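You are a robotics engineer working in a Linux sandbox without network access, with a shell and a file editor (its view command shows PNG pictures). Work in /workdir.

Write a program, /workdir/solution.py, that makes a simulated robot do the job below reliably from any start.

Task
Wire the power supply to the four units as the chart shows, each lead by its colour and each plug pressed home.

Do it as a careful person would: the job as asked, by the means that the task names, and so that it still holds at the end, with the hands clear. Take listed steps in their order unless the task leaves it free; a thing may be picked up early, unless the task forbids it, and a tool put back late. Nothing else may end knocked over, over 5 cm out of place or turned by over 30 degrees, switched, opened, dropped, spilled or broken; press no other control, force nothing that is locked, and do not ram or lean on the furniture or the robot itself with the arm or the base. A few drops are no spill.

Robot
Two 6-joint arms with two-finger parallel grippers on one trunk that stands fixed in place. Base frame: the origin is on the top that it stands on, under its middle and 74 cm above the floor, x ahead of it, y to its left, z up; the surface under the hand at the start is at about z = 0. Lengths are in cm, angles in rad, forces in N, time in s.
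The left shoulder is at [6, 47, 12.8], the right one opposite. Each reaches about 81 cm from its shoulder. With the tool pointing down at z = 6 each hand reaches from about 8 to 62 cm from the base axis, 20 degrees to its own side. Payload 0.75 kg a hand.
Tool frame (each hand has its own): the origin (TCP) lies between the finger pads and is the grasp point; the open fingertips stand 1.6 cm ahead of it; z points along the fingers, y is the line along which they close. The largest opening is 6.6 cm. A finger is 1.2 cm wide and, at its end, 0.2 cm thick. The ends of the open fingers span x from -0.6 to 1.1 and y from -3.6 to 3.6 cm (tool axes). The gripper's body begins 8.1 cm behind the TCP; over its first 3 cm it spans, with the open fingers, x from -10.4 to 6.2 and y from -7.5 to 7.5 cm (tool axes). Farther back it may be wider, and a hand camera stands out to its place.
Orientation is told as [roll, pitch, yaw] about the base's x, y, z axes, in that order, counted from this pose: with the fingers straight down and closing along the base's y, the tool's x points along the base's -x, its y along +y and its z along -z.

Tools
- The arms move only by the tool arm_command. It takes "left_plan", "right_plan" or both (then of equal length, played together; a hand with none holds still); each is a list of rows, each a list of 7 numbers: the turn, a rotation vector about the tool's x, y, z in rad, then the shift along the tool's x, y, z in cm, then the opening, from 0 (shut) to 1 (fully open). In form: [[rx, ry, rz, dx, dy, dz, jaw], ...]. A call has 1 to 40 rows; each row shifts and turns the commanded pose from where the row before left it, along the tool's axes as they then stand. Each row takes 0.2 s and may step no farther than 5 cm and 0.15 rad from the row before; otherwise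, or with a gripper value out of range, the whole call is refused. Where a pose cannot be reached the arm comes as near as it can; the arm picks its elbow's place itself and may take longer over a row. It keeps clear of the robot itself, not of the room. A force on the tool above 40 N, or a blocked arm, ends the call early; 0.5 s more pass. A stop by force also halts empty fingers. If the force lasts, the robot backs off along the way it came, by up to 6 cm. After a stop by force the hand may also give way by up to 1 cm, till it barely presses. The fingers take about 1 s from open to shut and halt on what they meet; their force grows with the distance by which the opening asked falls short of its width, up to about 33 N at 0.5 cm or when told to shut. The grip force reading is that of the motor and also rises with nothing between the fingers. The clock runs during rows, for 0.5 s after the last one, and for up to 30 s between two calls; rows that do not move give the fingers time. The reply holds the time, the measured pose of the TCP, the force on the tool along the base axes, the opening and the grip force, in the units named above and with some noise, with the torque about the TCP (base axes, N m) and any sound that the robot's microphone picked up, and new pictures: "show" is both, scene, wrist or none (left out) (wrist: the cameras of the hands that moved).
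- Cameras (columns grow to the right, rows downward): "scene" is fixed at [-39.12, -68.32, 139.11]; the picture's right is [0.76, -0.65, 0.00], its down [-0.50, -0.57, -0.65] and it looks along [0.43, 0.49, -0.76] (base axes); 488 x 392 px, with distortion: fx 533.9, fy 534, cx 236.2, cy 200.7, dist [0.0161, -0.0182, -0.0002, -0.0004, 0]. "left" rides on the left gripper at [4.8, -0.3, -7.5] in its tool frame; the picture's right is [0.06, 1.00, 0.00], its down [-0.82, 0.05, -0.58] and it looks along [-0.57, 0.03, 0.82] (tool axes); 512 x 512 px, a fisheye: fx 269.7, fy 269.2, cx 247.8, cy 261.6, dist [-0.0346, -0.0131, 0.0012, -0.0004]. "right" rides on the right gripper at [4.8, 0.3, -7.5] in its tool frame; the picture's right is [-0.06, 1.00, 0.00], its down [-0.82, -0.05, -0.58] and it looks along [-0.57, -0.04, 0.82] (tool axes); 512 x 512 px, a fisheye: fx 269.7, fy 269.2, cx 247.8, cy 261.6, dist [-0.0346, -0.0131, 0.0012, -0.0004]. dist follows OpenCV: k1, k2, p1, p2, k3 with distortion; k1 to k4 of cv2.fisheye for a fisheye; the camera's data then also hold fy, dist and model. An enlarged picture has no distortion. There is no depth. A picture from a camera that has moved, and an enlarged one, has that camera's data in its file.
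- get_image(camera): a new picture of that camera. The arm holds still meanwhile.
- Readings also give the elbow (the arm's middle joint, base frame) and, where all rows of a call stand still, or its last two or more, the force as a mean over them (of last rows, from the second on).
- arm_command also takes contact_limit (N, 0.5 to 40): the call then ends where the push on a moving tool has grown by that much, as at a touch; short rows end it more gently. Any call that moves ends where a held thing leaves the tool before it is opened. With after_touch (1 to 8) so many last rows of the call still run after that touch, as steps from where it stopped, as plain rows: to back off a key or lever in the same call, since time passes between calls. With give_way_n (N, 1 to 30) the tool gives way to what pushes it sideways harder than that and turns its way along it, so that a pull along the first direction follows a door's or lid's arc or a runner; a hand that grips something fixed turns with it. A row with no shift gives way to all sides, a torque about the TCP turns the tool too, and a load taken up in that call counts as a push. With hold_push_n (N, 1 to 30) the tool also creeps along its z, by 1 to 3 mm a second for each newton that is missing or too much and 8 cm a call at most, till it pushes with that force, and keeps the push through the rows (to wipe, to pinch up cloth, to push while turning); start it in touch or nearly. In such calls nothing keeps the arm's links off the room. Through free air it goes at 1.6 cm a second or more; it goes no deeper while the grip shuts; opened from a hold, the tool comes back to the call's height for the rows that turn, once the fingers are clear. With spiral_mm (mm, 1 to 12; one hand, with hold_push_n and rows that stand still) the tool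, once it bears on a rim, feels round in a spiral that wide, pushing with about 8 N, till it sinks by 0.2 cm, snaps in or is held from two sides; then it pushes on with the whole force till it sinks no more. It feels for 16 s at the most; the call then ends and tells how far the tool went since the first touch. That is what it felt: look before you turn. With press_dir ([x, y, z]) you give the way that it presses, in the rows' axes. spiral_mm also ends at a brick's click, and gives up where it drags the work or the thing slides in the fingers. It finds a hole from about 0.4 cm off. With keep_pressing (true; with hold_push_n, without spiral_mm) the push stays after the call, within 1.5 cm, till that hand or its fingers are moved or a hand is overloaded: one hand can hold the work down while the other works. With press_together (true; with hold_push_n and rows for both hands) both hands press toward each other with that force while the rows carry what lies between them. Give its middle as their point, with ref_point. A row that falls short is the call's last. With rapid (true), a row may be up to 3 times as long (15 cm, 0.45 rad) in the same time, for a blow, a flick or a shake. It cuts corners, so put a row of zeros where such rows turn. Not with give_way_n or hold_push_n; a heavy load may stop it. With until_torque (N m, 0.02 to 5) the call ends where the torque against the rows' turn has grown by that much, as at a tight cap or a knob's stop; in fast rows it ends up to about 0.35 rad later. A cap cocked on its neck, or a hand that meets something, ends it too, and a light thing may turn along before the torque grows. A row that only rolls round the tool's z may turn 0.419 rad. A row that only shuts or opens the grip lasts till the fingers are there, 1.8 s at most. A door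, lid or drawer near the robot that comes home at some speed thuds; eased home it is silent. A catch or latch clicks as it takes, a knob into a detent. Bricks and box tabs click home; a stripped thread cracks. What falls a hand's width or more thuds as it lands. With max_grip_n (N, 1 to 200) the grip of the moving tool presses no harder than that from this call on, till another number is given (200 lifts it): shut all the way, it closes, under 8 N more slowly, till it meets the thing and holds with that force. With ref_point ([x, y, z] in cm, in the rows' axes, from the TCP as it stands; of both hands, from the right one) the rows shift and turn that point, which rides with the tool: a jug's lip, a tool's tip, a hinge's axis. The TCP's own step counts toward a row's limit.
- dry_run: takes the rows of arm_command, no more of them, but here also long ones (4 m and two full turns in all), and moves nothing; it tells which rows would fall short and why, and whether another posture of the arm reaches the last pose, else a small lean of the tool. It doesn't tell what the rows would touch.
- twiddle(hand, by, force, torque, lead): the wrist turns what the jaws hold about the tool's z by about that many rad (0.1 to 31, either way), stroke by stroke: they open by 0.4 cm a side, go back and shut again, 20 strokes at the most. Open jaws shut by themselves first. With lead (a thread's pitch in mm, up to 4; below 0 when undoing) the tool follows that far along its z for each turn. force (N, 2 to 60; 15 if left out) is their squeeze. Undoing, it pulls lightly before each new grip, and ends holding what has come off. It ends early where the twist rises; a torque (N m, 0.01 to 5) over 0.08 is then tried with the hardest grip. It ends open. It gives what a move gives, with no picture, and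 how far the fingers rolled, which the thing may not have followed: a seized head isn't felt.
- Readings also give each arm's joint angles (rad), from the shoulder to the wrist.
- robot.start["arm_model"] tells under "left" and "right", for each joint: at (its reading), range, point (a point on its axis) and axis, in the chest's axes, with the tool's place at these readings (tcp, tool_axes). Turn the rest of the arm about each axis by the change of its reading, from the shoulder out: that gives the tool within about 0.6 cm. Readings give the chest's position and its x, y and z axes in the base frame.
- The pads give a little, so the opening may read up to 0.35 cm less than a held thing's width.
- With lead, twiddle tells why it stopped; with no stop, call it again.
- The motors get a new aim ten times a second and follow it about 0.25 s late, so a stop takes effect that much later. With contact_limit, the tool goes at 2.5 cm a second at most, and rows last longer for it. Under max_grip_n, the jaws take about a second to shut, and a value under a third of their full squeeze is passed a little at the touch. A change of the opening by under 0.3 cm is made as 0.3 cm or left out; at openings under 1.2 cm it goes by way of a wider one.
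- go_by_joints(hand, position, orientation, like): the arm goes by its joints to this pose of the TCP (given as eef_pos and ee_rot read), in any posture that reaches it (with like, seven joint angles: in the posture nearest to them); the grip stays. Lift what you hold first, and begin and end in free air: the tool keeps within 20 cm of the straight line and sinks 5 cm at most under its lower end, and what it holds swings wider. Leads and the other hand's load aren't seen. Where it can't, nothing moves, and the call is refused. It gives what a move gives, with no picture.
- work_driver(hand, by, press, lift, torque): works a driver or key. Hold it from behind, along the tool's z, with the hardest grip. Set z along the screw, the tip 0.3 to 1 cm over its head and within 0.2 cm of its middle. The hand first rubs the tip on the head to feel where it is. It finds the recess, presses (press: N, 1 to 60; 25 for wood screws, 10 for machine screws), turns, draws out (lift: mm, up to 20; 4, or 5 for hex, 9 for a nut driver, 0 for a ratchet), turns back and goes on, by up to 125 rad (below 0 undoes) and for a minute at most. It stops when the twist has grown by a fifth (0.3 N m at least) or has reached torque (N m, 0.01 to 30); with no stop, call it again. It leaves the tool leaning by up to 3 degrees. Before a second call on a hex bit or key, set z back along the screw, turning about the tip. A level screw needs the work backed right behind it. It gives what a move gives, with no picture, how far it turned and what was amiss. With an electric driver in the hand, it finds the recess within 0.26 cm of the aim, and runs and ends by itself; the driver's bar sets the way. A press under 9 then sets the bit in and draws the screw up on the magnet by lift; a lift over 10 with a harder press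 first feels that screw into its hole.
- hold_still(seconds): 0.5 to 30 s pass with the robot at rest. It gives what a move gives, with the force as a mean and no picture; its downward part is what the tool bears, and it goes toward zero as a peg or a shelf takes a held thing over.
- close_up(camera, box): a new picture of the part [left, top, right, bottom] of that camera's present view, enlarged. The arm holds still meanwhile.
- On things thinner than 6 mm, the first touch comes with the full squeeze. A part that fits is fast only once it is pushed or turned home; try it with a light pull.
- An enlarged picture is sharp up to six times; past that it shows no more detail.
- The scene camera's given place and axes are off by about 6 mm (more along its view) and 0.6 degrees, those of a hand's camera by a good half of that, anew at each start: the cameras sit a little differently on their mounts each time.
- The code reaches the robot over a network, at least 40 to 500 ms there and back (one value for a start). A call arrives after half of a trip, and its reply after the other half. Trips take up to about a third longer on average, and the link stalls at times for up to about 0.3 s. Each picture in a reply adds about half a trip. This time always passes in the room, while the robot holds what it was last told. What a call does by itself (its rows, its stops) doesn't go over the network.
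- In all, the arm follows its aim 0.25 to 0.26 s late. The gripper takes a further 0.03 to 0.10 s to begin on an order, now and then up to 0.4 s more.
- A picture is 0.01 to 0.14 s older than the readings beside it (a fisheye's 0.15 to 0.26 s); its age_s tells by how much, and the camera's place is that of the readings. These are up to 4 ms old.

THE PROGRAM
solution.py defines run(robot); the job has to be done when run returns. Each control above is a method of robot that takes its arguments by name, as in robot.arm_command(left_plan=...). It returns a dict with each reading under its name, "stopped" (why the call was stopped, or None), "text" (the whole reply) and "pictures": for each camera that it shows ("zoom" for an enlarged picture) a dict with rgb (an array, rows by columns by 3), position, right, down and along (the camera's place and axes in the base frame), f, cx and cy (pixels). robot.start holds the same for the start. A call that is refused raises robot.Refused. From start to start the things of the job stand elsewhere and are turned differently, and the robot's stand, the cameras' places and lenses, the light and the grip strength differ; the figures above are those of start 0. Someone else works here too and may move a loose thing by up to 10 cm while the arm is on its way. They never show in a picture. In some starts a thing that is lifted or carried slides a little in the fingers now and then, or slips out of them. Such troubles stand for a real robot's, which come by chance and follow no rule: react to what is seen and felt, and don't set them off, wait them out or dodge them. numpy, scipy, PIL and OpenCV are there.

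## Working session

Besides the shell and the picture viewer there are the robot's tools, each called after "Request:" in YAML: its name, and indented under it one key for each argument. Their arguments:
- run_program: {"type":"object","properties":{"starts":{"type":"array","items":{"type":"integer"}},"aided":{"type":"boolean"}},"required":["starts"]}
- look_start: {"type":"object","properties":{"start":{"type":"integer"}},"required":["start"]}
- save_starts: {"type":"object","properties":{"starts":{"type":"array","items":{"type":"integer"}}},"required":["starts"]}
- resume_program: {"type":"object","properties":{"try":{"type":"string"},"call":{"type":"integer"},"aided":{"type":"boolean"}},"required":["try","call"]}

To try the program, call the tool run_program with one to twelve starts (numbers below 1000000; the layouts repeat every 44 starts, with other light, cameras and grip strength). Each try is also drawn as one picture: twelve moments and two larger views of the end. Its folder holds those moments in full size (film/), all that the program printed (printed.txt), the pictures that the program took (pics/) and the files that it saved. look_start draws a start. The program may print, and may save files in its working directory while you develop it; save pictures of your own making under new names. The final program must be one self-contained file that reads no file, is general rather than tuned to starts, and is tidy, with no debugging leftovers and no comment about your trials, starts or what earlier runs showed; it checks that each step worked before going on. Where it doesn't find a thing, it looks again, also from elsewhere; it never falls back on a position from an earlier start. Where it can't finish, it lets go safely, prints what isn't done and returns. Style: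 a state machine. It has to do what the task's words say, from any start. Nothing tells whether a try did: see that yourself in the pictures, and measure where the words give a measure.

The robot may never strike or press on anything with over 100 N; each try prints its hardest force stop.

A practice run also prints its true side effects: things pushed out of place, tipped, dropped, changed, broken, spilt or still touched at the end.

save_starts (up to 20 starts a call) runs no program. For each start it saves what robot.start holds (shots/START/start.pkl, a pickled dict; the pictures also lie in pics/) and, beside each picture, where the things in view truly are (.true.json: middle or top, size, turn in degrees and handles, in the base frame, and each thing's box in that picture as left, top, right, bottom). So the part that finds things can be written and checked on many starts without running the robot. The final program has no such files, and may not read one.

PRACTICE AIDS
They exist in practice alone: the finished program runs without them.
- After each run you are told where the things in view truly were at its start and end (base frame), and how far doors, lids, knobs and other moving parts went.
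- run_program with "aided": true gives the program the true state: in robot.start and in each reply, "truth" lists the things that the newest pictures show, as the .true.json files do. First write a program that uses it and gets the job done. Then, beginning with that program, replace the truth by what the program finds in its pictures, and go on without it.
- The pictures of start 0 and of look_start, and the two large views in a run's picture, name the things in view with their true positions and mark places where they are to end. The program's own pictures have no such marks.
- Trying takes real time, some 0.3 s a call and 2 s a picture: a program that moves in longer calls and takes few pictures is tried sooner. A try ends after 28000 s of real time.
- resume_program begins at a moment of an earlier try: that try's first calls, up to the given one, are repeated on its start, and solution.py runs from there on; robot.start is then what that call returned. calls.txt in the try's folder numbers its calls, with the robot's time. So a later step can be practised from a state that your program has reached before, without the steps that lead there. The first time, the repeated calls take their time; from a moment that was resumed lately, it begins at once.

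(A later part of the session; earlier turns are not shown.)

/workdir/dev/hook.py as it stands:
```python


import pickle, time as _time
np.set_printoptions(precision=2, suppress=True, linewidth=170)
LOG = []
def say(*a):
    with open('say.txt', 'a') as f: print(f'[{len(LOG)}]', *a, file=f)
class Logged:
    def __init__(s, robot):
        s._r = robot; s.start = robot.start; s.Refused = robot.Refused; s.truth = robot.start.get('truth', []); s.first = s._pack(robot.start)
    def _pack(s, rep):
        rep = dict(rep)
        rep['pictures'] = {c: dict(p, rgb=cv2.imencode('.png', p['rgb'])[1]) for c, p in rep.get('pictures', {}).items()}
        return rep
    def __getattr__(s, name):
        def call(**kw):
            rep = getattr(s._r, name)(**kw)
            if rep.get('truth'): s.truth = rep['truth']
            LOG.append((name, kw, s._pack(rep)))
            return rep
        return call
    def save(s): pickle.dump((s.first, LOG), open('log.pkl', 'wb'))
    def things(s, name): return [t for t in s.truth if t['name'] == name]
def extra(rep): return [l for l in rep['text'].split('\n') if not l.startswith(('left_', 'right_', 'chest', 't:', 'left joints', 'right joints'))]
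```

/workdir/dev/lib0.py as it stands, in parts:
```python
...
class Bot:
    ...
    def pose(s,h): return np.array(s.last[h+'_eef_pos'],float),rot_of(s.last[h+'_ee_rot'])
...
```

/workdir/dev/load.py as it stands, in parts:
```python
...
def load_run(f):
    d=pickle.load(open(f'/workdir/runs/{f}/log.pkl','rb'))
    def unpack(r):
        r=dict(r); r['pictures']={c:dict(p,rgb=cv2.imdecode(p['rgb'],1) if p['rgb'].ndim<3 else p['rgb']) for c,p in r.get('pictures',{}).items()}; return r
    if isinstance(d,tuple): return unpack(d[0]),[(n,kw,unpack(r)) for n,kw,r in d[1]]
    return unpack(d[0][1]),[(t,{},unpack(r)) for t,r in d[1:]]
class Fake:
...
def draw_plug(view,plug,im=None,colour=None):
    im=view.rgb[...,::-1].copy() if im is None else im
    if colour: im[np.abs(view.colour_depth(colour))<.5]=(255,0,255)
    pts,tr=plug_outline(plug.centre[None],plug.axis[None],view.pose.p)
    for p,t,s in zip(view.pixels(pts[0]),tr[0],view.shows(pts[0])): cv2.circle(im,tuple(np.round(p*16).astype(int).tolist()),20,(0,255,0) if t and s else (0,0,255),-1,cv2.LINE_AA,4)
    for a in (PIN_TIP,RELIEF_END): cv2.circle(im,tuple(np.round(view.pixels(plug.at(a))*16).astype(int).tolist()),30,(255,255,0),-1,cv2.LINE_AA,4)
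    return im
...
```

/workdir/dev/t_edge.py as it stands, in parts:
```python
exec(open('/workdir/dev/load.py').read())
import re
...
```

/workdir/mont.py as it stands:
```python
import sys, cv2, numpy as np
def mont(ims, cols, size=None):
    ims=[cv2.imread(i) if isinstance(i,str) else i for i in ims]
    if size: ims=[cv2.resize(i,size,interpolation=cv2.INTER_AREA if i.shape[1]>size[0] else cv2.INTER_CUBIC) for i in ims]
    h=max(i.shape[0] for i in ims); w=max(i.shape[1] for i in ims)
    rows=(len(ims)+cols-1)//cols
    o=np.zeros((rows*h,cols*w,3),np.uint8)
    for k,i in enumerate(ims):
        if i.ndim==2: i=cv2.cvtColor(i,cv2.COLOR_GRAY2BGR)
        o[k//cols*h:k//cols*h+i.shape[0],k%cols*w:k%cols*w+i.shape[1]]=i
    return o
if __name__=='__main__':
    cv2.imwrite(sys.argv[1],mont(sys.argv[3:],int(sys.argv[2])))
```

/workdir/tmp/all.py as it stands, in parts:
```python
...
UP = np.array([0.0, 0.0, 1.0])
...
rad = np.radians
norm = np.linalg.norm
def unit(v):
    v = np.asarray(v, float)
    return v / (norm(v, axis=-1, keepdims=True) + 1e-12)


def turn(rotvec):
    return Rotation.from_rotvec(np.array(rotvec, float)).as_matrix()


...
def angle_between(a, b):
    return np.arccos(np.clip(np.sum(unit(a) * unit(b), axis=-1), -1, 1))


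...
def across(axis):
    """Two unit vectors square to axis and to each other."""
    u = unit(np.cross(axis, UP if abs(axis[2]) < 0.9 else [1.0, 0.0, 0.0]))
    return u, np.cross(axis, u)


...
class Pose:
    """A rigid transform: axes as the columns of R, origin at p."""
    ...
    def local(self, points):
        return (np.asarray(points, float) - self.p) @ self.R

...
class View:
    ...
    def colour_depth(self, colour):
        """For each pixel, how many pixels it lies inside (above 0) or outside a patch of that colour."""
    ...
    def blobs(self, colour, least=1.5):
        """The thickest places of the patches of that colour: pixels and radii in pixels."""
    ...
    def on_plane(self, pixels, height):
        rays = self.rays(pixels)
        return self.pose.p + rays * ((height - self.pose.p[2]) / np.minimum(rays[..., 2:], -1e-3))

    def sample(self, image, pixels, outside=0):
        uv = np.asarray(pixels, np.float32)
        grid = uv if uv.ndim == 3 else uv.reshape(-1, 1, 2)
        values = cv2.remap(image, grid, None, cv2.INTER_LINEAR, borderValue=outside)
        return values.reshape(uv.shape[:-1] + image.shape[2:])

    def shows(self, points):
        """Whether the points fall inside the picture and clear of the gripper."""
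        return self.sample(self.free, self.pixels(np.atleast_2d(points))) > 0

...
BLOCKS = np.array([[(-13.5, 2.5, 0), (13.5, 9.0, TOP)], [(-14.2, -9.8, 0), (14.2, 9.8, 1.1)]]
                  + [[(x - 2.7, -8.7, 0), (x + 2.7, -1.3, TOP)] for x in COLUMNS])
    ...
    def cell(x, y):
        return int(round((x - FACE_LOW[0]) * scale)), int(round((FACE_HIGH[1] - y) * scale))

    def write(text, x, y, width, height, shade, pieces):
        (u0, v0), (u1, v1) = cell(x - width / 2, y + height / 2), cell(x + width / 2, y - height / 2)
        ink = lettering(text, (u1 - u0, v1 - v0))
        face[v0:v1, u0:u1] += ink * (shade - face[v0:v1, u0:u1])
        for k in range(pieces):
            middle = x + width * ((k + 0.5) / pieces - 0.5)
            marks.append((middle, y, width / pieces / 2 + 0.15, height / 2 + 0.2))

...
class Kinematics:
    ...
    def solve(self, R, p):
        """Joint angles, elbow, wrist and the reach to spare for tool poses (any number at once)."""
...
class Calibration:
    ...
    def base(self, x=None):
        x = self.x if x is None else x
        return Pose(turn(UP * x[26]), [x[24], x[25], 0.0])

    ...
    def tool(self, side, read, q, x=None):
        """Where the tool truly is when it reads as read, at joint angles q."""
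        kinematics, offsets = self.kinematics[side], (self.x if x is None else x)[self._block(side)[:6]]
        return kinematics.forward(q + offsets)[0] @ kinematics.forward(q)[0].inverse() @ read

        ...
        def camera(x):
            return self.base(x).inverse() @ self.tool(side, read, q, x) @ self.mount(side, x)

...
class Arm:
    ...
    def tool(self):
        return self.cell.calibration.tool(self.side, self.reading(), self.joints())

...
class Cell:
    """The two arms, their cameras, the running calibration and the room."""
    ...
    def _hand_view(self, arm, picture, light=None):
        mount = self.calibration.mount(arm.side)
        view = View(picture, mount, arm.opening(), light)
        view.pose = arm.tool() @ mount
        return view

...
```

```bash
cd /workdir && cp -r src tmp/src_016 && cat > src/40_plug.py <<'EOF'


# ---------------------------------------------------------------- plugs

# The plug's profile: places along it, counted from its middle toward the pin, and radii.
PIN = np.array([(2.27, 0.157), (2.105, 0.272), (1.345, 0.272)])
BODY = np.array([(1.345, 0.562), (1.227, 0.639), (-1.106, 0.639), (-1.33, 0.528)])
RELIEF = np.array([(-1.33, 0.392), (-2.27, 0.282)])
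CORD = np.array([(-2.27, 0.18), (-3.2, 0.18)])
PIN_TIP, BODY_FRONT, BODY_REAR, RELIEF_END = PIN[0, 0], BODY[0, 0], BODY[-1, 0], RELIEF[-1, 0]
BODY_RADIUS, CORD_RADIUS, HOME_DEPTH = BODY[1, 1], CORD[0, 1], PIN_TIP - BODY_FRONT

# Where the outline is sampled: along the sides, and at angles (degrees) round each chamfered end.
SIDE_SAMPLES = np.array([(along, BODY_RADIUS) for along in np.linspace(-1.0, 1.1, 8)]
                        + [(along, np.interp(-along, -RELIEF[:, 0], RELIEF[:, 1])) for along in (-1.75, -2.1)]
                        + [(along, PIN[1, 1]) for along in (1.75, 1.95)])
END_SAMPLES = [(PIN[0], PIN[1], (15, 35, 55, 72, 85)), (BODY[0], BODY[1], (25, 45, 62, 80)),
               (BODY[3], BODY[2], (12, 25, 45, 62)), (RELIEF[1], RELIEF[1], (40,))]


class Plug:
    """A plug's middle and the direction in which its pin points."""

    def __init__(self, centre, axis, score=0.0):
        self.centre, self.axis, self.score = np.array(centre, float), unit(axis), score

    def at(self, along):
        return self.centre + np.multiply.outer(along, self.axis)

    def moved(self, pose):
        return Plug(pose(self.centre), pose.R @ self.axis, self.score)

    def swung(self, rotvec, pivot):
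        axis = turn(rotvec) @ self.axis
        return Plug(self.at(pivot) - pivot * axis, axis)

    @property
    def tip(self):
        return self.at(PIN_TIP)

    @property
    def floor(self):
        """The height of whatever the plug rests on."""
        return max(0.0, min(self.centre[2] - BODY_RADIUS, self.tip[2]))

    def settled(self, eye):
        """A plug that seems to float just over the table, moved down onto it along the line of sight from eye."""
        if abs(self.axis[2]) > 0.25 or not BODY_RADIUS < self.centre[2] < 1.3:
            return self
        sight = self.centre - eye
        return Plug(self.centre + sight * (BODY_RADIUS - self.centre[2]) / sight[2], self.axis, self.score)


def plug_outline(centres, axes, eye):
    """Points on each plug's outline as seen from eye, their outward directions, and which part colour from none."""
    c, a = centres[:, None], axes[:, None]
    sight = unit(c - eye)
    facing = np.sum(sight * a, axis=2)
    side = unit(np.cross(a, sight))
    along, radii = np.vstack([SIDE_SAMPLES, SIDE_SAMPLES * [1, -1]]).T
    points, normals = [c + along[:, None] * a + radii[:, None] * side], [np.sign(radii)[:, None] * side]
    coloured = [(along < BODY_FRONT) & ((along > BODY_REAR) | (np.abs(facing) < 0.7))]
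    for (end, rim), (start, radius), angles in END_SAMPLES:
        angles = rad(np.r_[angles, 180 - np.array(angles)])[:, None]
        sight = unit(c + end * a - eye)
        ahead = np.sign(end) * unit(a - np.sum(a * sight, axis=2, keepdims=True) * sight)
        outward = np.cos(angles) * side + np.sin(angles) * ahead
        lengthwise = np.sum(outward * a, axis=2, keepdims=True)
        radial = outward - lengthwise * a
        on_face = np.abs(lengthwise * (end - start)) > norm(radial, axis=2, keepdims=True) * (radius - rim)
        points.append(c + np.where(on_face, end, start) * a + np.where(on_face, rim, radius) * unit(radial))
        normals.append(outward)
        off_middle = np.abs(np.sum((points[-1] - c) * side, axis=2))
        coloured.append((off_middle > 0.3) | (facing > -0.1) if end == BODY_FRONT else off_middle > 0.45)
    return tuple(np.concatenate(parts, axis=1) for parts in (points, normals, coloured))


def behind_blocks(base, eye, points):
    """Whether the machine base stands between eye and each point."""
    start = base.local(eye)
    way = (base.local(points) - start)[..., None, None, :] + 1e-9
    cuts = (BLOCKS + [[0.1], [-0.1]] - start) / way
    enter, leave = cuts.min(axis=-2).max(axis=-1), cuts.max(axis=-2).min(axis=-1)
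    return np.any((enter < leave) & (enter > 0) & (enter < 1), axis=-1)


class Guesses:
    """Plug poses to be refined, trusted to within swing and, at pivot, shift (a length, or three as columns)."""

    def __init__(self, plugs, shift, swing, pivot=0.0):
        self.pivot, self.places = pivot, np.array([plug.at(pivot) for plug in plugs])
        self.axes = np.array([plug.axis for plug in plugs])
        self.sideways = np.array([across(axis) for axis in self.axes])
        self.trust = np.linalg.inv(block_diag(np.dot(shift, np.eye(3)), swing, swing)).T
        self.x = np.zeros((len(plugs), 5))

    def poses(self, change=0.0):
        x = self.x + change
        axes = unit(self.axes + np.einsum("nk,nkj->nj", x[:, 3:], self.sideways))
        return self.places + x[:, :3] - self.pivot * axes, axes

    def improve(self, misses, weight):
        """One damped Gauss-Newton step; misses(centres, axes) gives a row for each guess."""
        r = misses(*self.poses())
        slope = np.stack([(misses(*self.poses(0.02 * step)) - r) / 0.02 for step in np.eye(5)], axis=2)
        prior = self.trust @ self.trust.T
        normal = np.einsum("nk,nki,nkj->nij", weight, slope, slope) + prior + np.diag([2, 2, 2, 6, 6])
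        step = np.linalg.solve(normal, (np.einsum("nk,nki,nk->ni", weight, slope, r) + self.x @ prior)[..., None])
        self.x -= step[..., 0] / np.maximum(1, np.abs(step[..., 0] / [1, 1, 1, 0.35, 0.35]).max(axis=1, keepdims=True))


def fit_edges(view, guesses):
    """The guess that comes to lie best on the edges in an enlarged view, pin included; its score is their strength."""
    image = np.sqrt(cv2.GaussianBlur(view.rgb.astype(np.float32), (0, 0), 1.0) + 4)
    steps = np.arange(-12, 12.1, 0.5)
    for softness in (5, 4, 3, 2, 2, 1.5, 1.2, 1, 1, 1):
        points, normals, _ = plug_outline(*guesses.poses(), view.pose.p)
        pixels = view.pixels(points)
        normals = unit(view.pixels(points + 0.01 * normals) - pixels)
        lines = pixels[:, :, None] + steps[:, None] * normals[:, :, None]
        profiles = view.sample(image, lines.reshape(len(points), -1, 2)).reshape(*lines.shape[:3], 3)
        rise = norm(profiles[:, :, 4:] - profiles[:, :, :-4], axis=-1)
        rise *= (rise >= ndimage.maximum_filter1d(rise, 7, axis=-1)) \
            & np.all((lines > 0) & (lines < view.size - 1), axis=(2, 3))[..., None]
        strength = rise / (rise + 0.6) / (1 + (steps[2:-2] / (1.5 * softness)) ** 2)
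        edges = pixels + steps[2:-2][strength.argmax(axis=-1), None] * normals

        def misses(centres, axes):
            return np.sum((view.pixels(plug_outline(centres, axes, view.pose.p)[0]) - edges) * normals, axis=-1)

        guesses.improve(misses, strength.max(axis=-1) / softness ** 2)
    return max(map(Plug, *guesses.poses(), strength.max(axis=-1).mean(axis=1)), key=lambda plug: plug.score)


class PlugFinder:
    """Fits the plug's shape to the patches of one colour in views of an unchanged scene."""

    def __init__(self, views, colour, base):
        self.views, self.colour, self.base = views, colour, base

    def _seen(self, view, points):
        return view.shows(points) & ~behind_blocks(self.base, view.pose.p, points)

    def would_show(self, plug):
        return any(norm(plug.centre - view.pose.p) < 40 and self._seen(view, plug.at(np.array([-2.0, 0.0, 1.5]))).all()
                   for view in self.views)

    def _misses(self, centres, axes):
        """How far each outline point lies from the patch's edge, and the plug under the table, in expected errors."""
        misses = []
        for view in self.views:
            points = plug_outline(centres, axes, view.pose.p)[0]
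            pixels = view.pixels(points)
            depth = ndimage.map_coordinates(view.colour_depth(self.colour), np.moveaxis(pixels[..., ::-1], -1, 0),
                                            order=1, mode="nearest") + 0.4
            scale = view.focal[0] / norm(points - view.pose.p, axis=2)
            misses.append(depth / np.hypot(0.6, 0.025 * scale))
        lowest = centres[:, 2:] + np.minimum(PIN_TIP * axes[:, 2:] - 0.1, -BODY_RADIUS + 0.05)
        return np.concatenate(misses + [np.minimum(lowest, 0) / 0.15], axis=1)

    def _usable(self, centres, axes):
        outlines = [plug_outline(centres, axes, view.pose.p) for view in self.views]
        return np.concatenate([coloured & self._seen(view, points)
                               for view, (points, _, coloured) in zip(self.views, outlines)], axis=1)

    def fit(self, guesses):
        """The guess that comes to agree best with the patches."""
        for softness in (12, 10, 8, 6, 5, 4, 3, 3, 2, 2, 2, 2):
            weight = self._usable(*guesses.poses()) / (1 + (self._misses(*guesses.poses())[:, :-1] / softness) ** 2)
            guesses.improve(self._misses, np.c_[weight, np.ones(len(weight))])
        return max(map(self.rated, map(Plug, *guesses.poses())), key=lambda plug: plug.score)

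    def sharpen(self, plug, shift=0.4):
        """The plug as the edges in the first view place it; the patches tell little of its lean toward the camera."""
        view = self.views[0]
        sight = unit(plug.at(BODY_FRONT) - view.pose.p)
        hinge = unit(np.cross(plug.axis, sight))
        guesses = [plug.swung(hinge * angle, BODY_FRONT).moved(Pose(p=far * sight))
                   for angle in rad(np.arange(-24, 25, 4)) for far in (-0.3, 0.0, 0.3)]
        sharp = fit_edges(view, Guesses(guesses, shift, 0.3, BODY_FRONT))
        return Plug(sharp.centre, sharp.axis, plug.score) if sharp.score > 0.36 else plug

    def rated(self, plug):
        """The plug, scored 1 where its silhouette and the patches agree in full and 0 or less where they do not."""
        u, v = across(plug.axis)
        angles = np.linspace(0, 2 * np.pi, 16, endpoint=False)[:, None]
        circle = np.cos(angles) * u + np.sin(angles) * v
        grid = np.stack(np.meshgrid(*[np.linspace(-3.2, 3.2, 65)] * 2), axis=-1)
        errors, weights = [], []
        for view in self.views:
            sight = plug.centre - view.pose.p
            plane = np.array(across(unit(sight)))
            shape = np.zeros(grid.shape[:2], np.uint8)
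            for part in (BODY, RELIEF, CORD):
                rays = np.concatenate([plug.at(along) + radius * circle for along, radius in part]) - view.pose.p
                flat = (rays @ plane.T) * (sight @ sight / np.maximum(rays @ sight, 1e-3))[:, None]
                corners = np.round(np.clip(flat + 3.2, -50, 50) * 160).astype(np.int32)
                cv2.fillConvexPoly(shape, cv2.convexHull(corners), 1, shift=4)
                if part is RELIEF:
                    solid = shape.copy()
            near = cv2.dilate(solid, cv2.getStructuringElement(cv2.MORPH_ELLIPSE, (11, 11))) > 0
            points = plug.centre + grid[near] @ plane
            seen = self._seen(view, points)
            depth = (view.sample(view.colour_depth(self.colour), view.pixels(points), -9) + 0.4) \
                * norm(sight) / view.focal[0]
            inside = shape[near] > 0
            wrong = np.clip(np.where(inside, -depth - 0.04, depth) / 0.06, 0, 1) * np.where(inside, 1, 1.5)
            errors.append(wrong[seen].sum() / solid.sum())
            weights.append(np.sum(seen & inside) / solid.sum())
        return Plug(plug.centre, plug.axis, 1 - (sum(errors) + 0.03) / (sum(weights) + 0.03))

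    def search(self):
        """All plugs that the views agree on, the surest first."""
        heights = np.arange(0.65, 9.5, 0.35)
        starts = []
        for view in self.views:
            for pixel, size in zip(*view.blobs(self.colour)):
                points = np.array([view.on_plane(pixel, height) for height in heights])
                thickness = (size + 0.4) * norm(points - view.pose.p, axis=1) / view.focal[0]
                agreement = -4 * np.abs(thickness - BODY_RADIUS) - 0.02 * heights
                for other in self.views:
                    depth = other.sample(other.colour_depth(self.colour), other.pixels(points), -9)
                    agreement += self._seen(other, points) * np.clip(
                        depth * norm(points - other.pose.p, axis=1) / other.focal[0], -0.6, 0.6)
                k = np.argmax(agreement)
                if 0.38 < thickness[k] < 1.1:
                    starts.append((agreement[k], points[k]))
        headings = np.arange(8) * np.pi / 4
        axes = [-UP] + [[np.cos(heading), np.sin(heading), -dip] for heading in headings for dip in (0, 1)]
        tried, plugs = [], []
        for _, start in sorted(starts, key=lambda pair: -pair[0]):
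            if len(tried) < 8 and all(norm(start - point) > 1.1 for point in tried + [p.centre for p in plugs]):
                tried.append(start)
                plugs.append(self.fit(Guesses([Plug(start, axis) for axis in axes], 2.0, 3.0)))
        found = []
        for plug in sorted(plugs, key=lambda plug: -plug.score):
            if plug.score > 0.6 and all(norm(plug.centre - other.centre) > 1.15 for other in found):
                found.append(plug)
        return found
EOF
python - <<'EOF'
import re
p='/workdir/dev/load.py'; s=open(p).read()
s=s.replace("pts,tr=plug_outline(","pts,_,tr=plug_outline("); open(p,'w').write(s)
EOF
cat > dev/t_sharp.py <<'EOF'
exec(open('/workdir/dev/load.py').read())
import re
f=sys.argv[1]
first,log=load_run(f); cell=Cell(Fake(first))
cell.calibration.x=pickle.load(open(f'/workdir/runs/{f}/snaps.pkl','rb'))[-1]['x']
colour=None
for l in open(f'/workdir/runs/{f}/say.txt'):
    m=re.match(r'\[\d+\] == \w+ (\w+)',l)
    if m: colour=m[1]
    m=re.match(r'\[(\d+)\]\s+(held|loose|inspect \w+) \[(.*?)\] ax\[(.*?)\].*TRUE(.*)',l)
    if not m or log[int(m[1])-1][0]!='close_up': continue
    i=int(m[1]); n,kw,r=log[i-1]; side=kw['camera']; arm=cell.arms[side]; cell.reply=log[i-3][2]
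    wide=cell._hand_view(arm,log[i-2][2]['pictures'][side]); z=cell._hand_view(arm,r['pictures']['zoom'],wide.light)
    g=Plug([float(v) for v in m[3].split()],[float(v) for v in m[4].split()])
    if m[2]=='held': g=g.moved(arm.tool())
    F=PlugFinder([z],colour,cell.calibration.base()); t=time.time()
    a=F.fit(Guesses([g],.5,.1)); b=F.sharpen(a)
    tl=lambda p:f'{np.degrees(angle_between(p.axis,-UP)):.1f}'
    print(i,m[2],'colour',a.centre,tl(a),round(a.score,2),'edges',b.centre,b.axis,tl(b),'dtip',b.tip-g.tip,m[5],round(time.time()-t,2))
EOF
python dev/t_sharp.py 016_start15
```

```text
43 loose colour [33.46 32.66  0.54] 89.7 0.97 edges [33.46 32.66  0.52] [-0.99  0.16 -0.  ] 89.8 dtip [-0.07  0.06 -0.23]  [32.9, 32.7, 0.7] y81 t90 [32.2, 28.6, 0.7] y81 t90 0.39
52 held colour [30.19  0.75  9.59] 3.2 0.93 edges [30.2   0.75  9.59] [-0.03 -0.04 -1.  ] 2.8 dtip [-0.09 -0.21 -0.03]  [29.8, 0.8, 9.5] y-19 t2 [19.6, -9.6, 1.1] y117 t69 0.37
69 inspect HEATER colour [30.21  0.52  6.68] 2.3 0.97 edges [30.19  0.49  6.66] [ 0.03  0.07 -1.  ] 4.2 dtip [-0.1  -0.18 -0.08]  [29.8, 0.6, 6.6] y-12 t8 [19.8, -9.6, 0.7] y97 t90 0.34
86 loose colour [30.07  0.45  6.63] 6.2 0.96 edges [30.16  0.63  6.72] [ 0.07  0.12 -0.99] 8.1 dtip [0.   0.1  0.09]  [29.7, 0.6, 6.6] y-12 t10 [19.8, -9.6, 0.7] y97 t90 0.35
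89 loose colour [30.03  0.43  6.6 ] 9.6 0.94 edges [30.11  0.57  6.66] [ 0.07  0.13 -0.99] 8.5 dtip [-0.1  -0.09  0.03]  [29.7, 0.6, 6.6] y-12 t10 [19.8, -9.6, 0.7] y97 t90 0.35
98 held colour [30.34  0.67  9.75] 2.8 0.96 edges [30.37  0.72  9.75] [-0.01 -0.06 -1.  ] 3.7 dtip [-0.09 -0.09  0.03]  [30.0, 0.7, 9.7] y-13 t3 [19.1, -4.3, 1.0] y95 t72 0.35
114 inspect HEATER colour [30.5   1.06  6.55] 7.8 0.97 edges [30.49  1.04  6.52] [-0.1  -0.12 -0.99] 9.1 dtip [-0.12 -0.11  0.05]  [30.0, 0.9, 6.4] y-11 t2 [19.3, -4.4, 0.7] y70 t90 0.34
128 loose colour [15.91 -2.1   0.5 ] 89.1 0.96 edges [15.93 -2.15  0.65] [-0.94  0.35 -0.01] 89.3 dtip [ 0.08 -0.1   0.06]  [29.8, 0.8, 6.4] y-12 t5 [15.6, -2.1, 0.7] y70 t90 0.35
135 held colour [40.24  6.59 10.24] 1.2 0.87 edges [40.23  6.59 10.24] [-0.    0.01 -1.  ] 0.5 dtip [ 0.03 -0.09  0.09]  [30.1, 0.9, 6.5] y-10 t4 [39.8, 6.7, 10.2] y-112 t0 0.36
154 inspect C colour [40.39  6.59  6.55] 10.8 0.76 edges [40.42  6.5   6.56] [-0.15  0.15 -0.98] 11.9 dtip [-0.13  0.26 -0.04]  [30.1, 0.9, 6.5] y-10 t5 [40.0, 6.8, 6.6] y-119 t5 0.34
176 loose colour [40.11  6.28  6.36] 11.9 0.92 edges [40.18  6.56  6.5 ] [-0.01  0.02 -1.  ] 1.1 dtip [-0.08 -0.34  0.  ]  [31.8, -3.9, 1.7] y10 t45 [39.8, 6.5, 6.6] y-121 t4 0.35
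183 held colour [40.4   6.6   9.98] 6.0 0.91 edges [40.49  6.74  9.98] [-0.11 -0.21 -0.97] 13.6 dtip [-0.17 -0.29  0.03]  [35.9, -4.7, 1.3] y9 t61 [40.0, 6.8, 10.1] y-137 t13 0.34
200 held colour [40.28  6.82  9.52] 6.9 0.91 edges [40.36  6.93  9.52] [-0.14 -0.19 -0.97] 13.3 dtip [-0.15 -0.31  0.04]  [35.8, -4.8, 1.2] y14 t62 [39.9, 6.9, 9.6] y-135 t12 0.35
217 held colour [40.51  6.61 10.91] 7.0 0.96 edges [40.59  6.71 10.91] [-0.08 -0.2  -0.98] 12.5 dtip [-0.16 -0.32  0.02]  [35.9, -4.8, 1.2] y9 t62 [40.1, 6.8, 11.0] y-135 t12 0.34
255 loose colour [37.99 43.81  0.39] 90.8 0.97 edges [38.01 43.81  0.48] [-0.94 -0.33 -0.01] 89.5 dtip [-0.05  0.07 -0.19]  [37.4, 43.8, 0.7] y110 t90 [38.8, 39.9, 0.7] y110 t90 0.35
264 held colour [32.   20.66  9.82] 5.3 0.91 edges [31.99 20.66  9.82] [-0.02 -0.02 -1.  ] 1.6 dtip [-0.08 -0.17 -0.02]  [31.5, 20.7, 9.8] y-26 t3 [21.6, 19.6, 1.3] y73 t61 0.35
279 inspect PUMP colour [32.11 20.51  6.4 ] 2.9 0.92 edges [32.03 20.37  6.32] [-0.05  0.   -1.  ] 2.9 dtip [-0.13 -0.23 -0.24]  [31.5, 20.5, 6.5] y-23 t4 [21.2, 19.8, 1.1] y49 t65 0.38
296 loose colour [32.11 20.28  6.38] 14.0 0.97 edges [32.05 20.44  6.49] [-0.03  0.13 -0.99] 7.7 dtip [ 0.07 -0.25 -0.08]  [31.5, 20.5, 6.5] y-23 t4 [21.2, 19.8, 1.1] y49 t65 0.35
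299 loose colour [32.08 20.28  6.35] 12.0 0.97 edges [32.03 20.39  6.43] [-0.03  0.12 -0.99] 7.3 dtip [ 0.08 -0.25 -0.07]  [31.5, 20.5, 6.5] y-23 t4 [21.2, 19.8, 1.1] y49 t65 0.35
308 held colour [32.31 20.37  9.58] 4.0 0.88 edges [31.95 20.32  9.64] [ 0.23 -0.   -0.97] 13.1 dtip [0.23 0.05 0.05]  [31.5, 20.4, 9.5] y52 t14 [23.6, 26.1, 1.4] y179 t57 0.4
324 inspect PUMP colour [31.56 20.52  6.69] 10.5 0.9 edges [31.47 20.51  6.76] [ 0.21  0.   -0.98] 12.3 dtip [-0.09 -0.08  0.14]  [31.0, 20.6, 6.7] y55 t12 [25.5, 26.0, 1.5] y144 t55 0.3
342 loose colour [26.03 25.88  1.3 ] 57.5 0.96 edges [26.03 25.88  1.42] [-0.76  0.4  -0.51] 59.2 dtip [ 0.04 -0.01  0.03]  [31.0, 20.6, 6.7] y55 t12 [25.5, 26.0, 1.5] y144 t55 0.33
345 loose colour [26.04 25.9   1.26] 57.9 0.97 edges [26.03 25.9   1.43] [-0.78  0.4  -0.48] 61.0 dtip [ 0.03 -0.02  0.04]  [31.0, 20.6, 6.7] y55 t12 [25.5, 26.0, 1.5] y144 t55 0.33
354 held colour [32.15 20.28  9.77] 3.6 0.86 edges [32.05 20.29  9.77] [ 0.11 -0.02 -0.99] 6.1 dtip [0.22 0.06 0.01]  [28.3, 25.5, 1.7] y53 t46 [31.5, 20.5, 9.8] y175 t6 0.33
368 inspect PUMP colour [32.06 20.4   6.37] 2.7 0.85 edges [31.99 20.39  6.39] [-0.04  0.04 -1.  ] 3.5 dtip [-0.15 -0.05  0.01]  [28.4, 25.4, 1.8] y22 t41 [31.5, 20.5, 6.4] y169 t3 0.34
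```

```bash
cd /workdir && ls && wc -l src/* dev/* && cat build.sh && cat src/10_geometry.py src/20_view.py
```

```text
build.sh
dev
mont.py
pics
runs
shots
solution.py
src
start0
tmp
truth.py
    92 src/10_geometry.py
   122 src/20_view.py
   180 src/30_base.py
    58 src/35_chart.py
   239 src/40_plug.py
    57 src/50_kinematics.py
    71 src/55_calibration.py
   103 src/60_room.py
   201 src/65_planner.py
   122 src/67_tactics.py
   142 src/70_arm.py
   107 src/75_cell.py
   396 src/80_job.py
    14 dev/common.py
    26 dev/e1.py
    15 dev/e10.py
    20 dev/e11.py
    28 dev/e2.py
    17 dev/e3.py
     8 dev/e4.py
    22 dev/e5.py
    11 dev/e6.py
    45 dev/e7.py
    19 dev/e8.py
     9 dev/e9.py
     9 dev/geo.py
    24 dev/hook.py
    55 dev/lib0.py
    37 dev/load.py
    10 dev/pics.py
    22 dev/t_base.py
    27 dev/t_cal.py
    26 dev/t_chart.py
    27 dev/t_col.py
    10 dev/t_dim.py
    67 dev/t_edge.py
    26 dev/t_feas.py
    27 dev/t_fing.py
    21 dev/t_give.py
    25 dev/t_held.py
    14 dev/t_map.py
    19 dev/t_plug.py
    11 dev/t_seek.py
    66 dev/t_shape.py
    19 dev/t_sharp.py
    16 dev/t_slack.py
    29 dev/t_stiff.py
    27 dev/t_tac.py
    15 dev/t_x.py
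    80 dev/trace.py
  2833 total
#!/bin/bash
# build.sh [python lines]  -> traced dev build;  build.sh final -> clean build
cd /workdir
if [ "$1" = final ]; then cat src/*.py > solution.py; else cat src/*.py dev/hook.py dev/trace.py > solution.py; for l in "$@"; do echo "$l" >> solution.py; done; fi
python -m pyflakes solution.py 2>/dev/null | head; python -c "import ast;ast.parse(open('solution.py').read())"
"""Wires the power supply to the four units as the chart shows. Lengths are in cm, angles in rad."""
import copy
import itertools
from collections import Counter, namedtuple
from enum import Enum, auto

import cv2
import numpy as np
from PIL import Image, ImageDraw, ImageFont
from scipy import ndimage
from scipy.linalg import block_diag
from scipy.optimize import least_squares
from scipy.spatial.distance import cdist
from scipy.spatial.transform import Rotation

# ---------------------------------------------------------------- geometry

UP = np.array([0.0, 0.0, 1.0])
FINGERS_DOWN = np.diag([-1.0, 1.0, -1.0])
rad = np.radians
norm = np.linalg.norm


def unit(v):
    v = np.asarray(v, float)
    return v / (norm(v, axis=-1, keepdims=True) + 1e-12)


def turn(rotvec):
    return Rotation.from_rotvec(np.array(rotvec, float)).as_matrix()


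def rotvec_of(R):
    return Rotation.from_matrix(R).as_rotvec()


def turns_about(axis, angles):
    return Rotation.from_rotvec(np.multiply.outer(angles, axis)).as_matrix()


def level(heading):
    """The horizontal direction with that heading."""
    return np.stack([np.cos(heading), np.sin(heading), 0 * heading], axis=-1)


def angle_between(a, b):
    return np.arccos(np.clip(np.sum(unit(a) * unit(b), axis=-1), -1, 1))


def turn_onto(a, b):
    """The smallest rotation that takes direction a to direction b."""
    return turn(unit(np.cross(a, b)) * angle_between(a, b))


def across(axis):
    """Two unit vectors square to axis and to each other."""
    u = unit(np.cross(axis, UP if abs(axis[2]) < 0.9 else [1.0, 0.0, 0.0]))
    return u, np.cross(axis, u)


def tool_axes(yaw, pitch=0.0):
    """Tool axes turned by yaw; a positive pitch points the fingers toward the camera's side."""
    return turn(UP * yaw) @ turn([0, pitch, 0]) @ FINGERS_DOWN


class Pose:
    """A rigid transform: axes as the columns of R, origin at p."""

    def __init__(self, R=np.eye(3), p=(0, 0, 0)):
        self.R, self.p = np.array(R, float), np.array(p, float)

    def __matmul__(self, other):
        return Pose(self.R @ other.R, self.R @ other.p + self.p)

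    def __call__(self, points):
        return np.asarray(points, float) @ self.R.T + self.p

    def local(self, points):
        return (np.asarray(points, float) - self.p) @ self.R

    def inverse(self):
        return Pose(self.R.T, -self.R.T @ self.p)

    def shifted(self, shift):
        return Pose(self.R, self.p + shift)

    def nudged(self, x):
        """Shifted by x[:3] and turned about its own origin by x[3:], both in outer axes."""
        return Pose(turn(x[3:]) @ self.R, self.p + x[:3])

    def offset_to(self, other):
        return np.r_[other.p - self.p, rotvec_of(other.R @ self.R.T)]


# ---------------------------------------------------------------- pictures

# Corners of one finger: x, distance from its pad's plane, z (tool axes).
FINGER_HULL = np.array([(-0.6, -0.03, 1.65), (0.8, -0.03, 1.65), (0.8, 0.2, 1.65), (-0.6, 0.2, 1.65),
                        (2.35, 0.45, -4.3), (2.4, 2.55, -4.3), (-2.8, 0.45, -4.6), (2.2, 2.9, -5.0),
                        (-2.0, 0.7, -7.2), (1.8, 0.7, -7.2), (1.8, 2.9, -7.2)])

# Each lead's colour as (red minus green, yellow minus blue) once the light's tint is taken out.
HUES = {"red": (0.66, 0.34), "blue": (-0.2, -0.58), "yellow": (0.13, 0.72), "green": (-0.42, 0.13)}


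class View:
    """One picture with its lens and the best estimate of where it was taken from."""

    def __init__(self, picture, mount=None, opening=0.0, light=None):
        self.rgb = np.ascontiguousarray(picture["rgb"], np.uint8)
        self.size = np.array(self.rgb.shape[1::-1])
        self.focal = np.array([picture["f"], picture.get("fy", picture["f"])], float)
        self.centre = np.array([picture["cx"], picture["cy"]], float)
        self.fisheye = picture.get("model") == "fisheye"
        self.dist = np.array(picture.get("dist", np.zeros(4)), float)
        axes = np.column_stack([picture["right"], picture["down"], picture["along"]])
        self.pose = Pose(Rotation.from_matrix(axes).as_matrix(), picture["position"])
        self.free = np.ones(self.rgb.shape[:2], np.uint8)
        if self.fisheye:
            rows, cols = np.indices(self.free.shape)
            self.free[np.hypot(cols - self.centre[0], rows - self.centre[1]) > 1.02 * self.focal[0]] = 0
        if mount is not None:
            self._mask_gripper(mount, opening)
        self.light = self._light() if light is None else light
        self.marks = 0
        self._outlines = {}

    def _light(self):
        """The colour of the picture's bright parts."""
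        value = self.rgb.max(axis=2)
        white = np.percentile(value, 90)
        bright = self.rgb[value >= 0.5 * white] + 1.0
        return np.median(bright / bright.mean(axis=1, keepdims=True), axis=0) * (white + 1)

    def colour_depth(self, colour):
        """For each pixel, how many pixels it lies inside (above 0) or outside a patch of that colour."""
        if colour not in self._outlines:
            tinted = cv2.GaussianBlur(self.rgb.astype(np.float32), (0, 0), 0.6 if self.fisheye else 1.0) / self.light
            r, g, b = np.moveaxis(tinted / (tinted.max(axis=2, keepdims=True) + 0.05), 2, 0)
            hue = complex(*HUES[colour])
            ratio = ((r - g) + 1j * ((r + g) / 2 - b)) / hue
            share = ratio.real - 2 * np.maximum(np.abs(ratio.imag) - 0.16, 0)
            share = cv2.resize(share.astype(np.float32), None, fx=2, fy=2)
            inside = (share > 0.52).astype(np.uint8)
            inside = cv2.morphologyEx(inside, cv2.MORPH_OPEN, np.ones((3, 3), np.uint8))
            holes, count = ndimage.label(inside == 0)
            inside[(np.bincount(holes.ravel()) < 60)[holes]] = 1
            depth = np.where(inside, cv2.distanceTransform(inside, cv2.DIST_L2, 5) - 0.5,
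                             0.5 - np.minimum(cv2.distanceTransform(1 - inside, cv2.DIST_L2, 5), 400))
            self._outlines[colour] = cv2.resize(depth / 2, tuple(self.size), interpolation=cv2.INTER_AREA)
        return self._outlines[colour]

    def blobs(self, colour, least=1.5):
        """The thickest places of the patches of that colour: pixels and radii in pixels."""
        depth = cv2.GaussianBlur(self.colour_depth(colour), (0, 0), 0.7)
        rows, cols = np.nonzero((depth >= least) & (depth >= ndimage.maximum_filter(depth, 5)) & (self.free > 0))
        found = np.zeros((0, 3))
        for spot in sorted(zip(cols, rows, depth[rows, cols] + 0.5), key=lambda spot: -spot[2]):
            if np.all(norm(found[:, :2] - spot[:2], axis=1) > 2.5 * found[:, 2]):
                found = np.vstack([found, spot])
        return found[:, :2], found[:, 2]

    def _bend(self, r):
        """Radius in the picture, in focal lengths, of a ray's angle (fisheye) or tangent (otherwise)."""
        k, r2 = self.dist, r * r
        if self.fisheye:
            return r * (1 + r2 * (k[0] + r2 * (k[1] + r2 * (k[2] + r2 * k[3]))))
        r2 = np.minimum(r2, 1.0)
        return r * (1 + r2 * (k[0] + r2 * k[1]))

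    def pixels_of_local(self, c):
        side = np.hypot(c[..., 0], c[..., 1]) + 1e-9
        if self.fisheye:
            r = self._bend(np.minimum(np.arctan2(side, c[..., 2]), 1.5))
        else:
            r = self._bend(side / np.maximum(c[..., 2], 1e-2))
        return c[..., :2] * (r / side)[..., None] * self.focal + self.centre

    def pixels(self, points, pose=None):
        return self.pixels_of_local((pose or self.pose).local(points))

    def rays(self, pixels):
        xy = (np.asarray(pixels, float) - self.centre) / self.focal
        bent = norm(xy, axis=-1) + 1e-9
        r = bent.copy()
        for _ in range(6):
            r = np.minimum(r + bent - self._bend(r), 1.5 if self.fisheye else np.inf)
        angle = r if self.fisheye else np.arctan(r)
        local = np.concatenate([xy * (np.sin(angle) / bent)[..., None], np.cos(angle)[..., None]], axis=-1)
        return local @ self.pose.R.T

    def on_plane(self, pixels, height):
        rays = self.rays(pixels)
        return self.pose.p + rays * ((height - self.pose.p[2]) / np.minimum(rays[..., 2:], -1e-3))

    def sample(self, image, pixels, outside=0):
        uv = np.asarray(pixels, np.float32)
        grid = uv if uv.ndim == 3 else uv.reshape(-1, 1, 2)
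        values = cv2.remap(image, grid, None, cv2.INTER_LINEAR, borderValue=outside)
        return values.reshape(uv.shape[:-1] + image.shape[2:])

    def shows(self, points):
        """Whether the points fall inside the picture and clear of the gripper."""
        return self.sample(self.free, self.pixels(np.atleast_2d(points))) > 0

    def _mask_gripper(self, mount, opening):
        for side in (-1, 1):
            corners = (FINGER_HULL + [0, opening / 2, 0]) * [1, side, 1]
            for a, b, c in itertools.combinations(mount.local(corners), 3):
                outline = np.concatenate([np.linspace(p, q, 8) for p, q in ((a, b), (b, c), (c, a))])
                outline = outline[outline[:, 2] > 0.3]
                if len(outline) > 2:
                    polygon = np.clip(self.pixels_of_local(outline), -9000, 9000)
                    cv2.fillPoly(self.free, [np.round(polygon).astype(np.int32)], 0)
```

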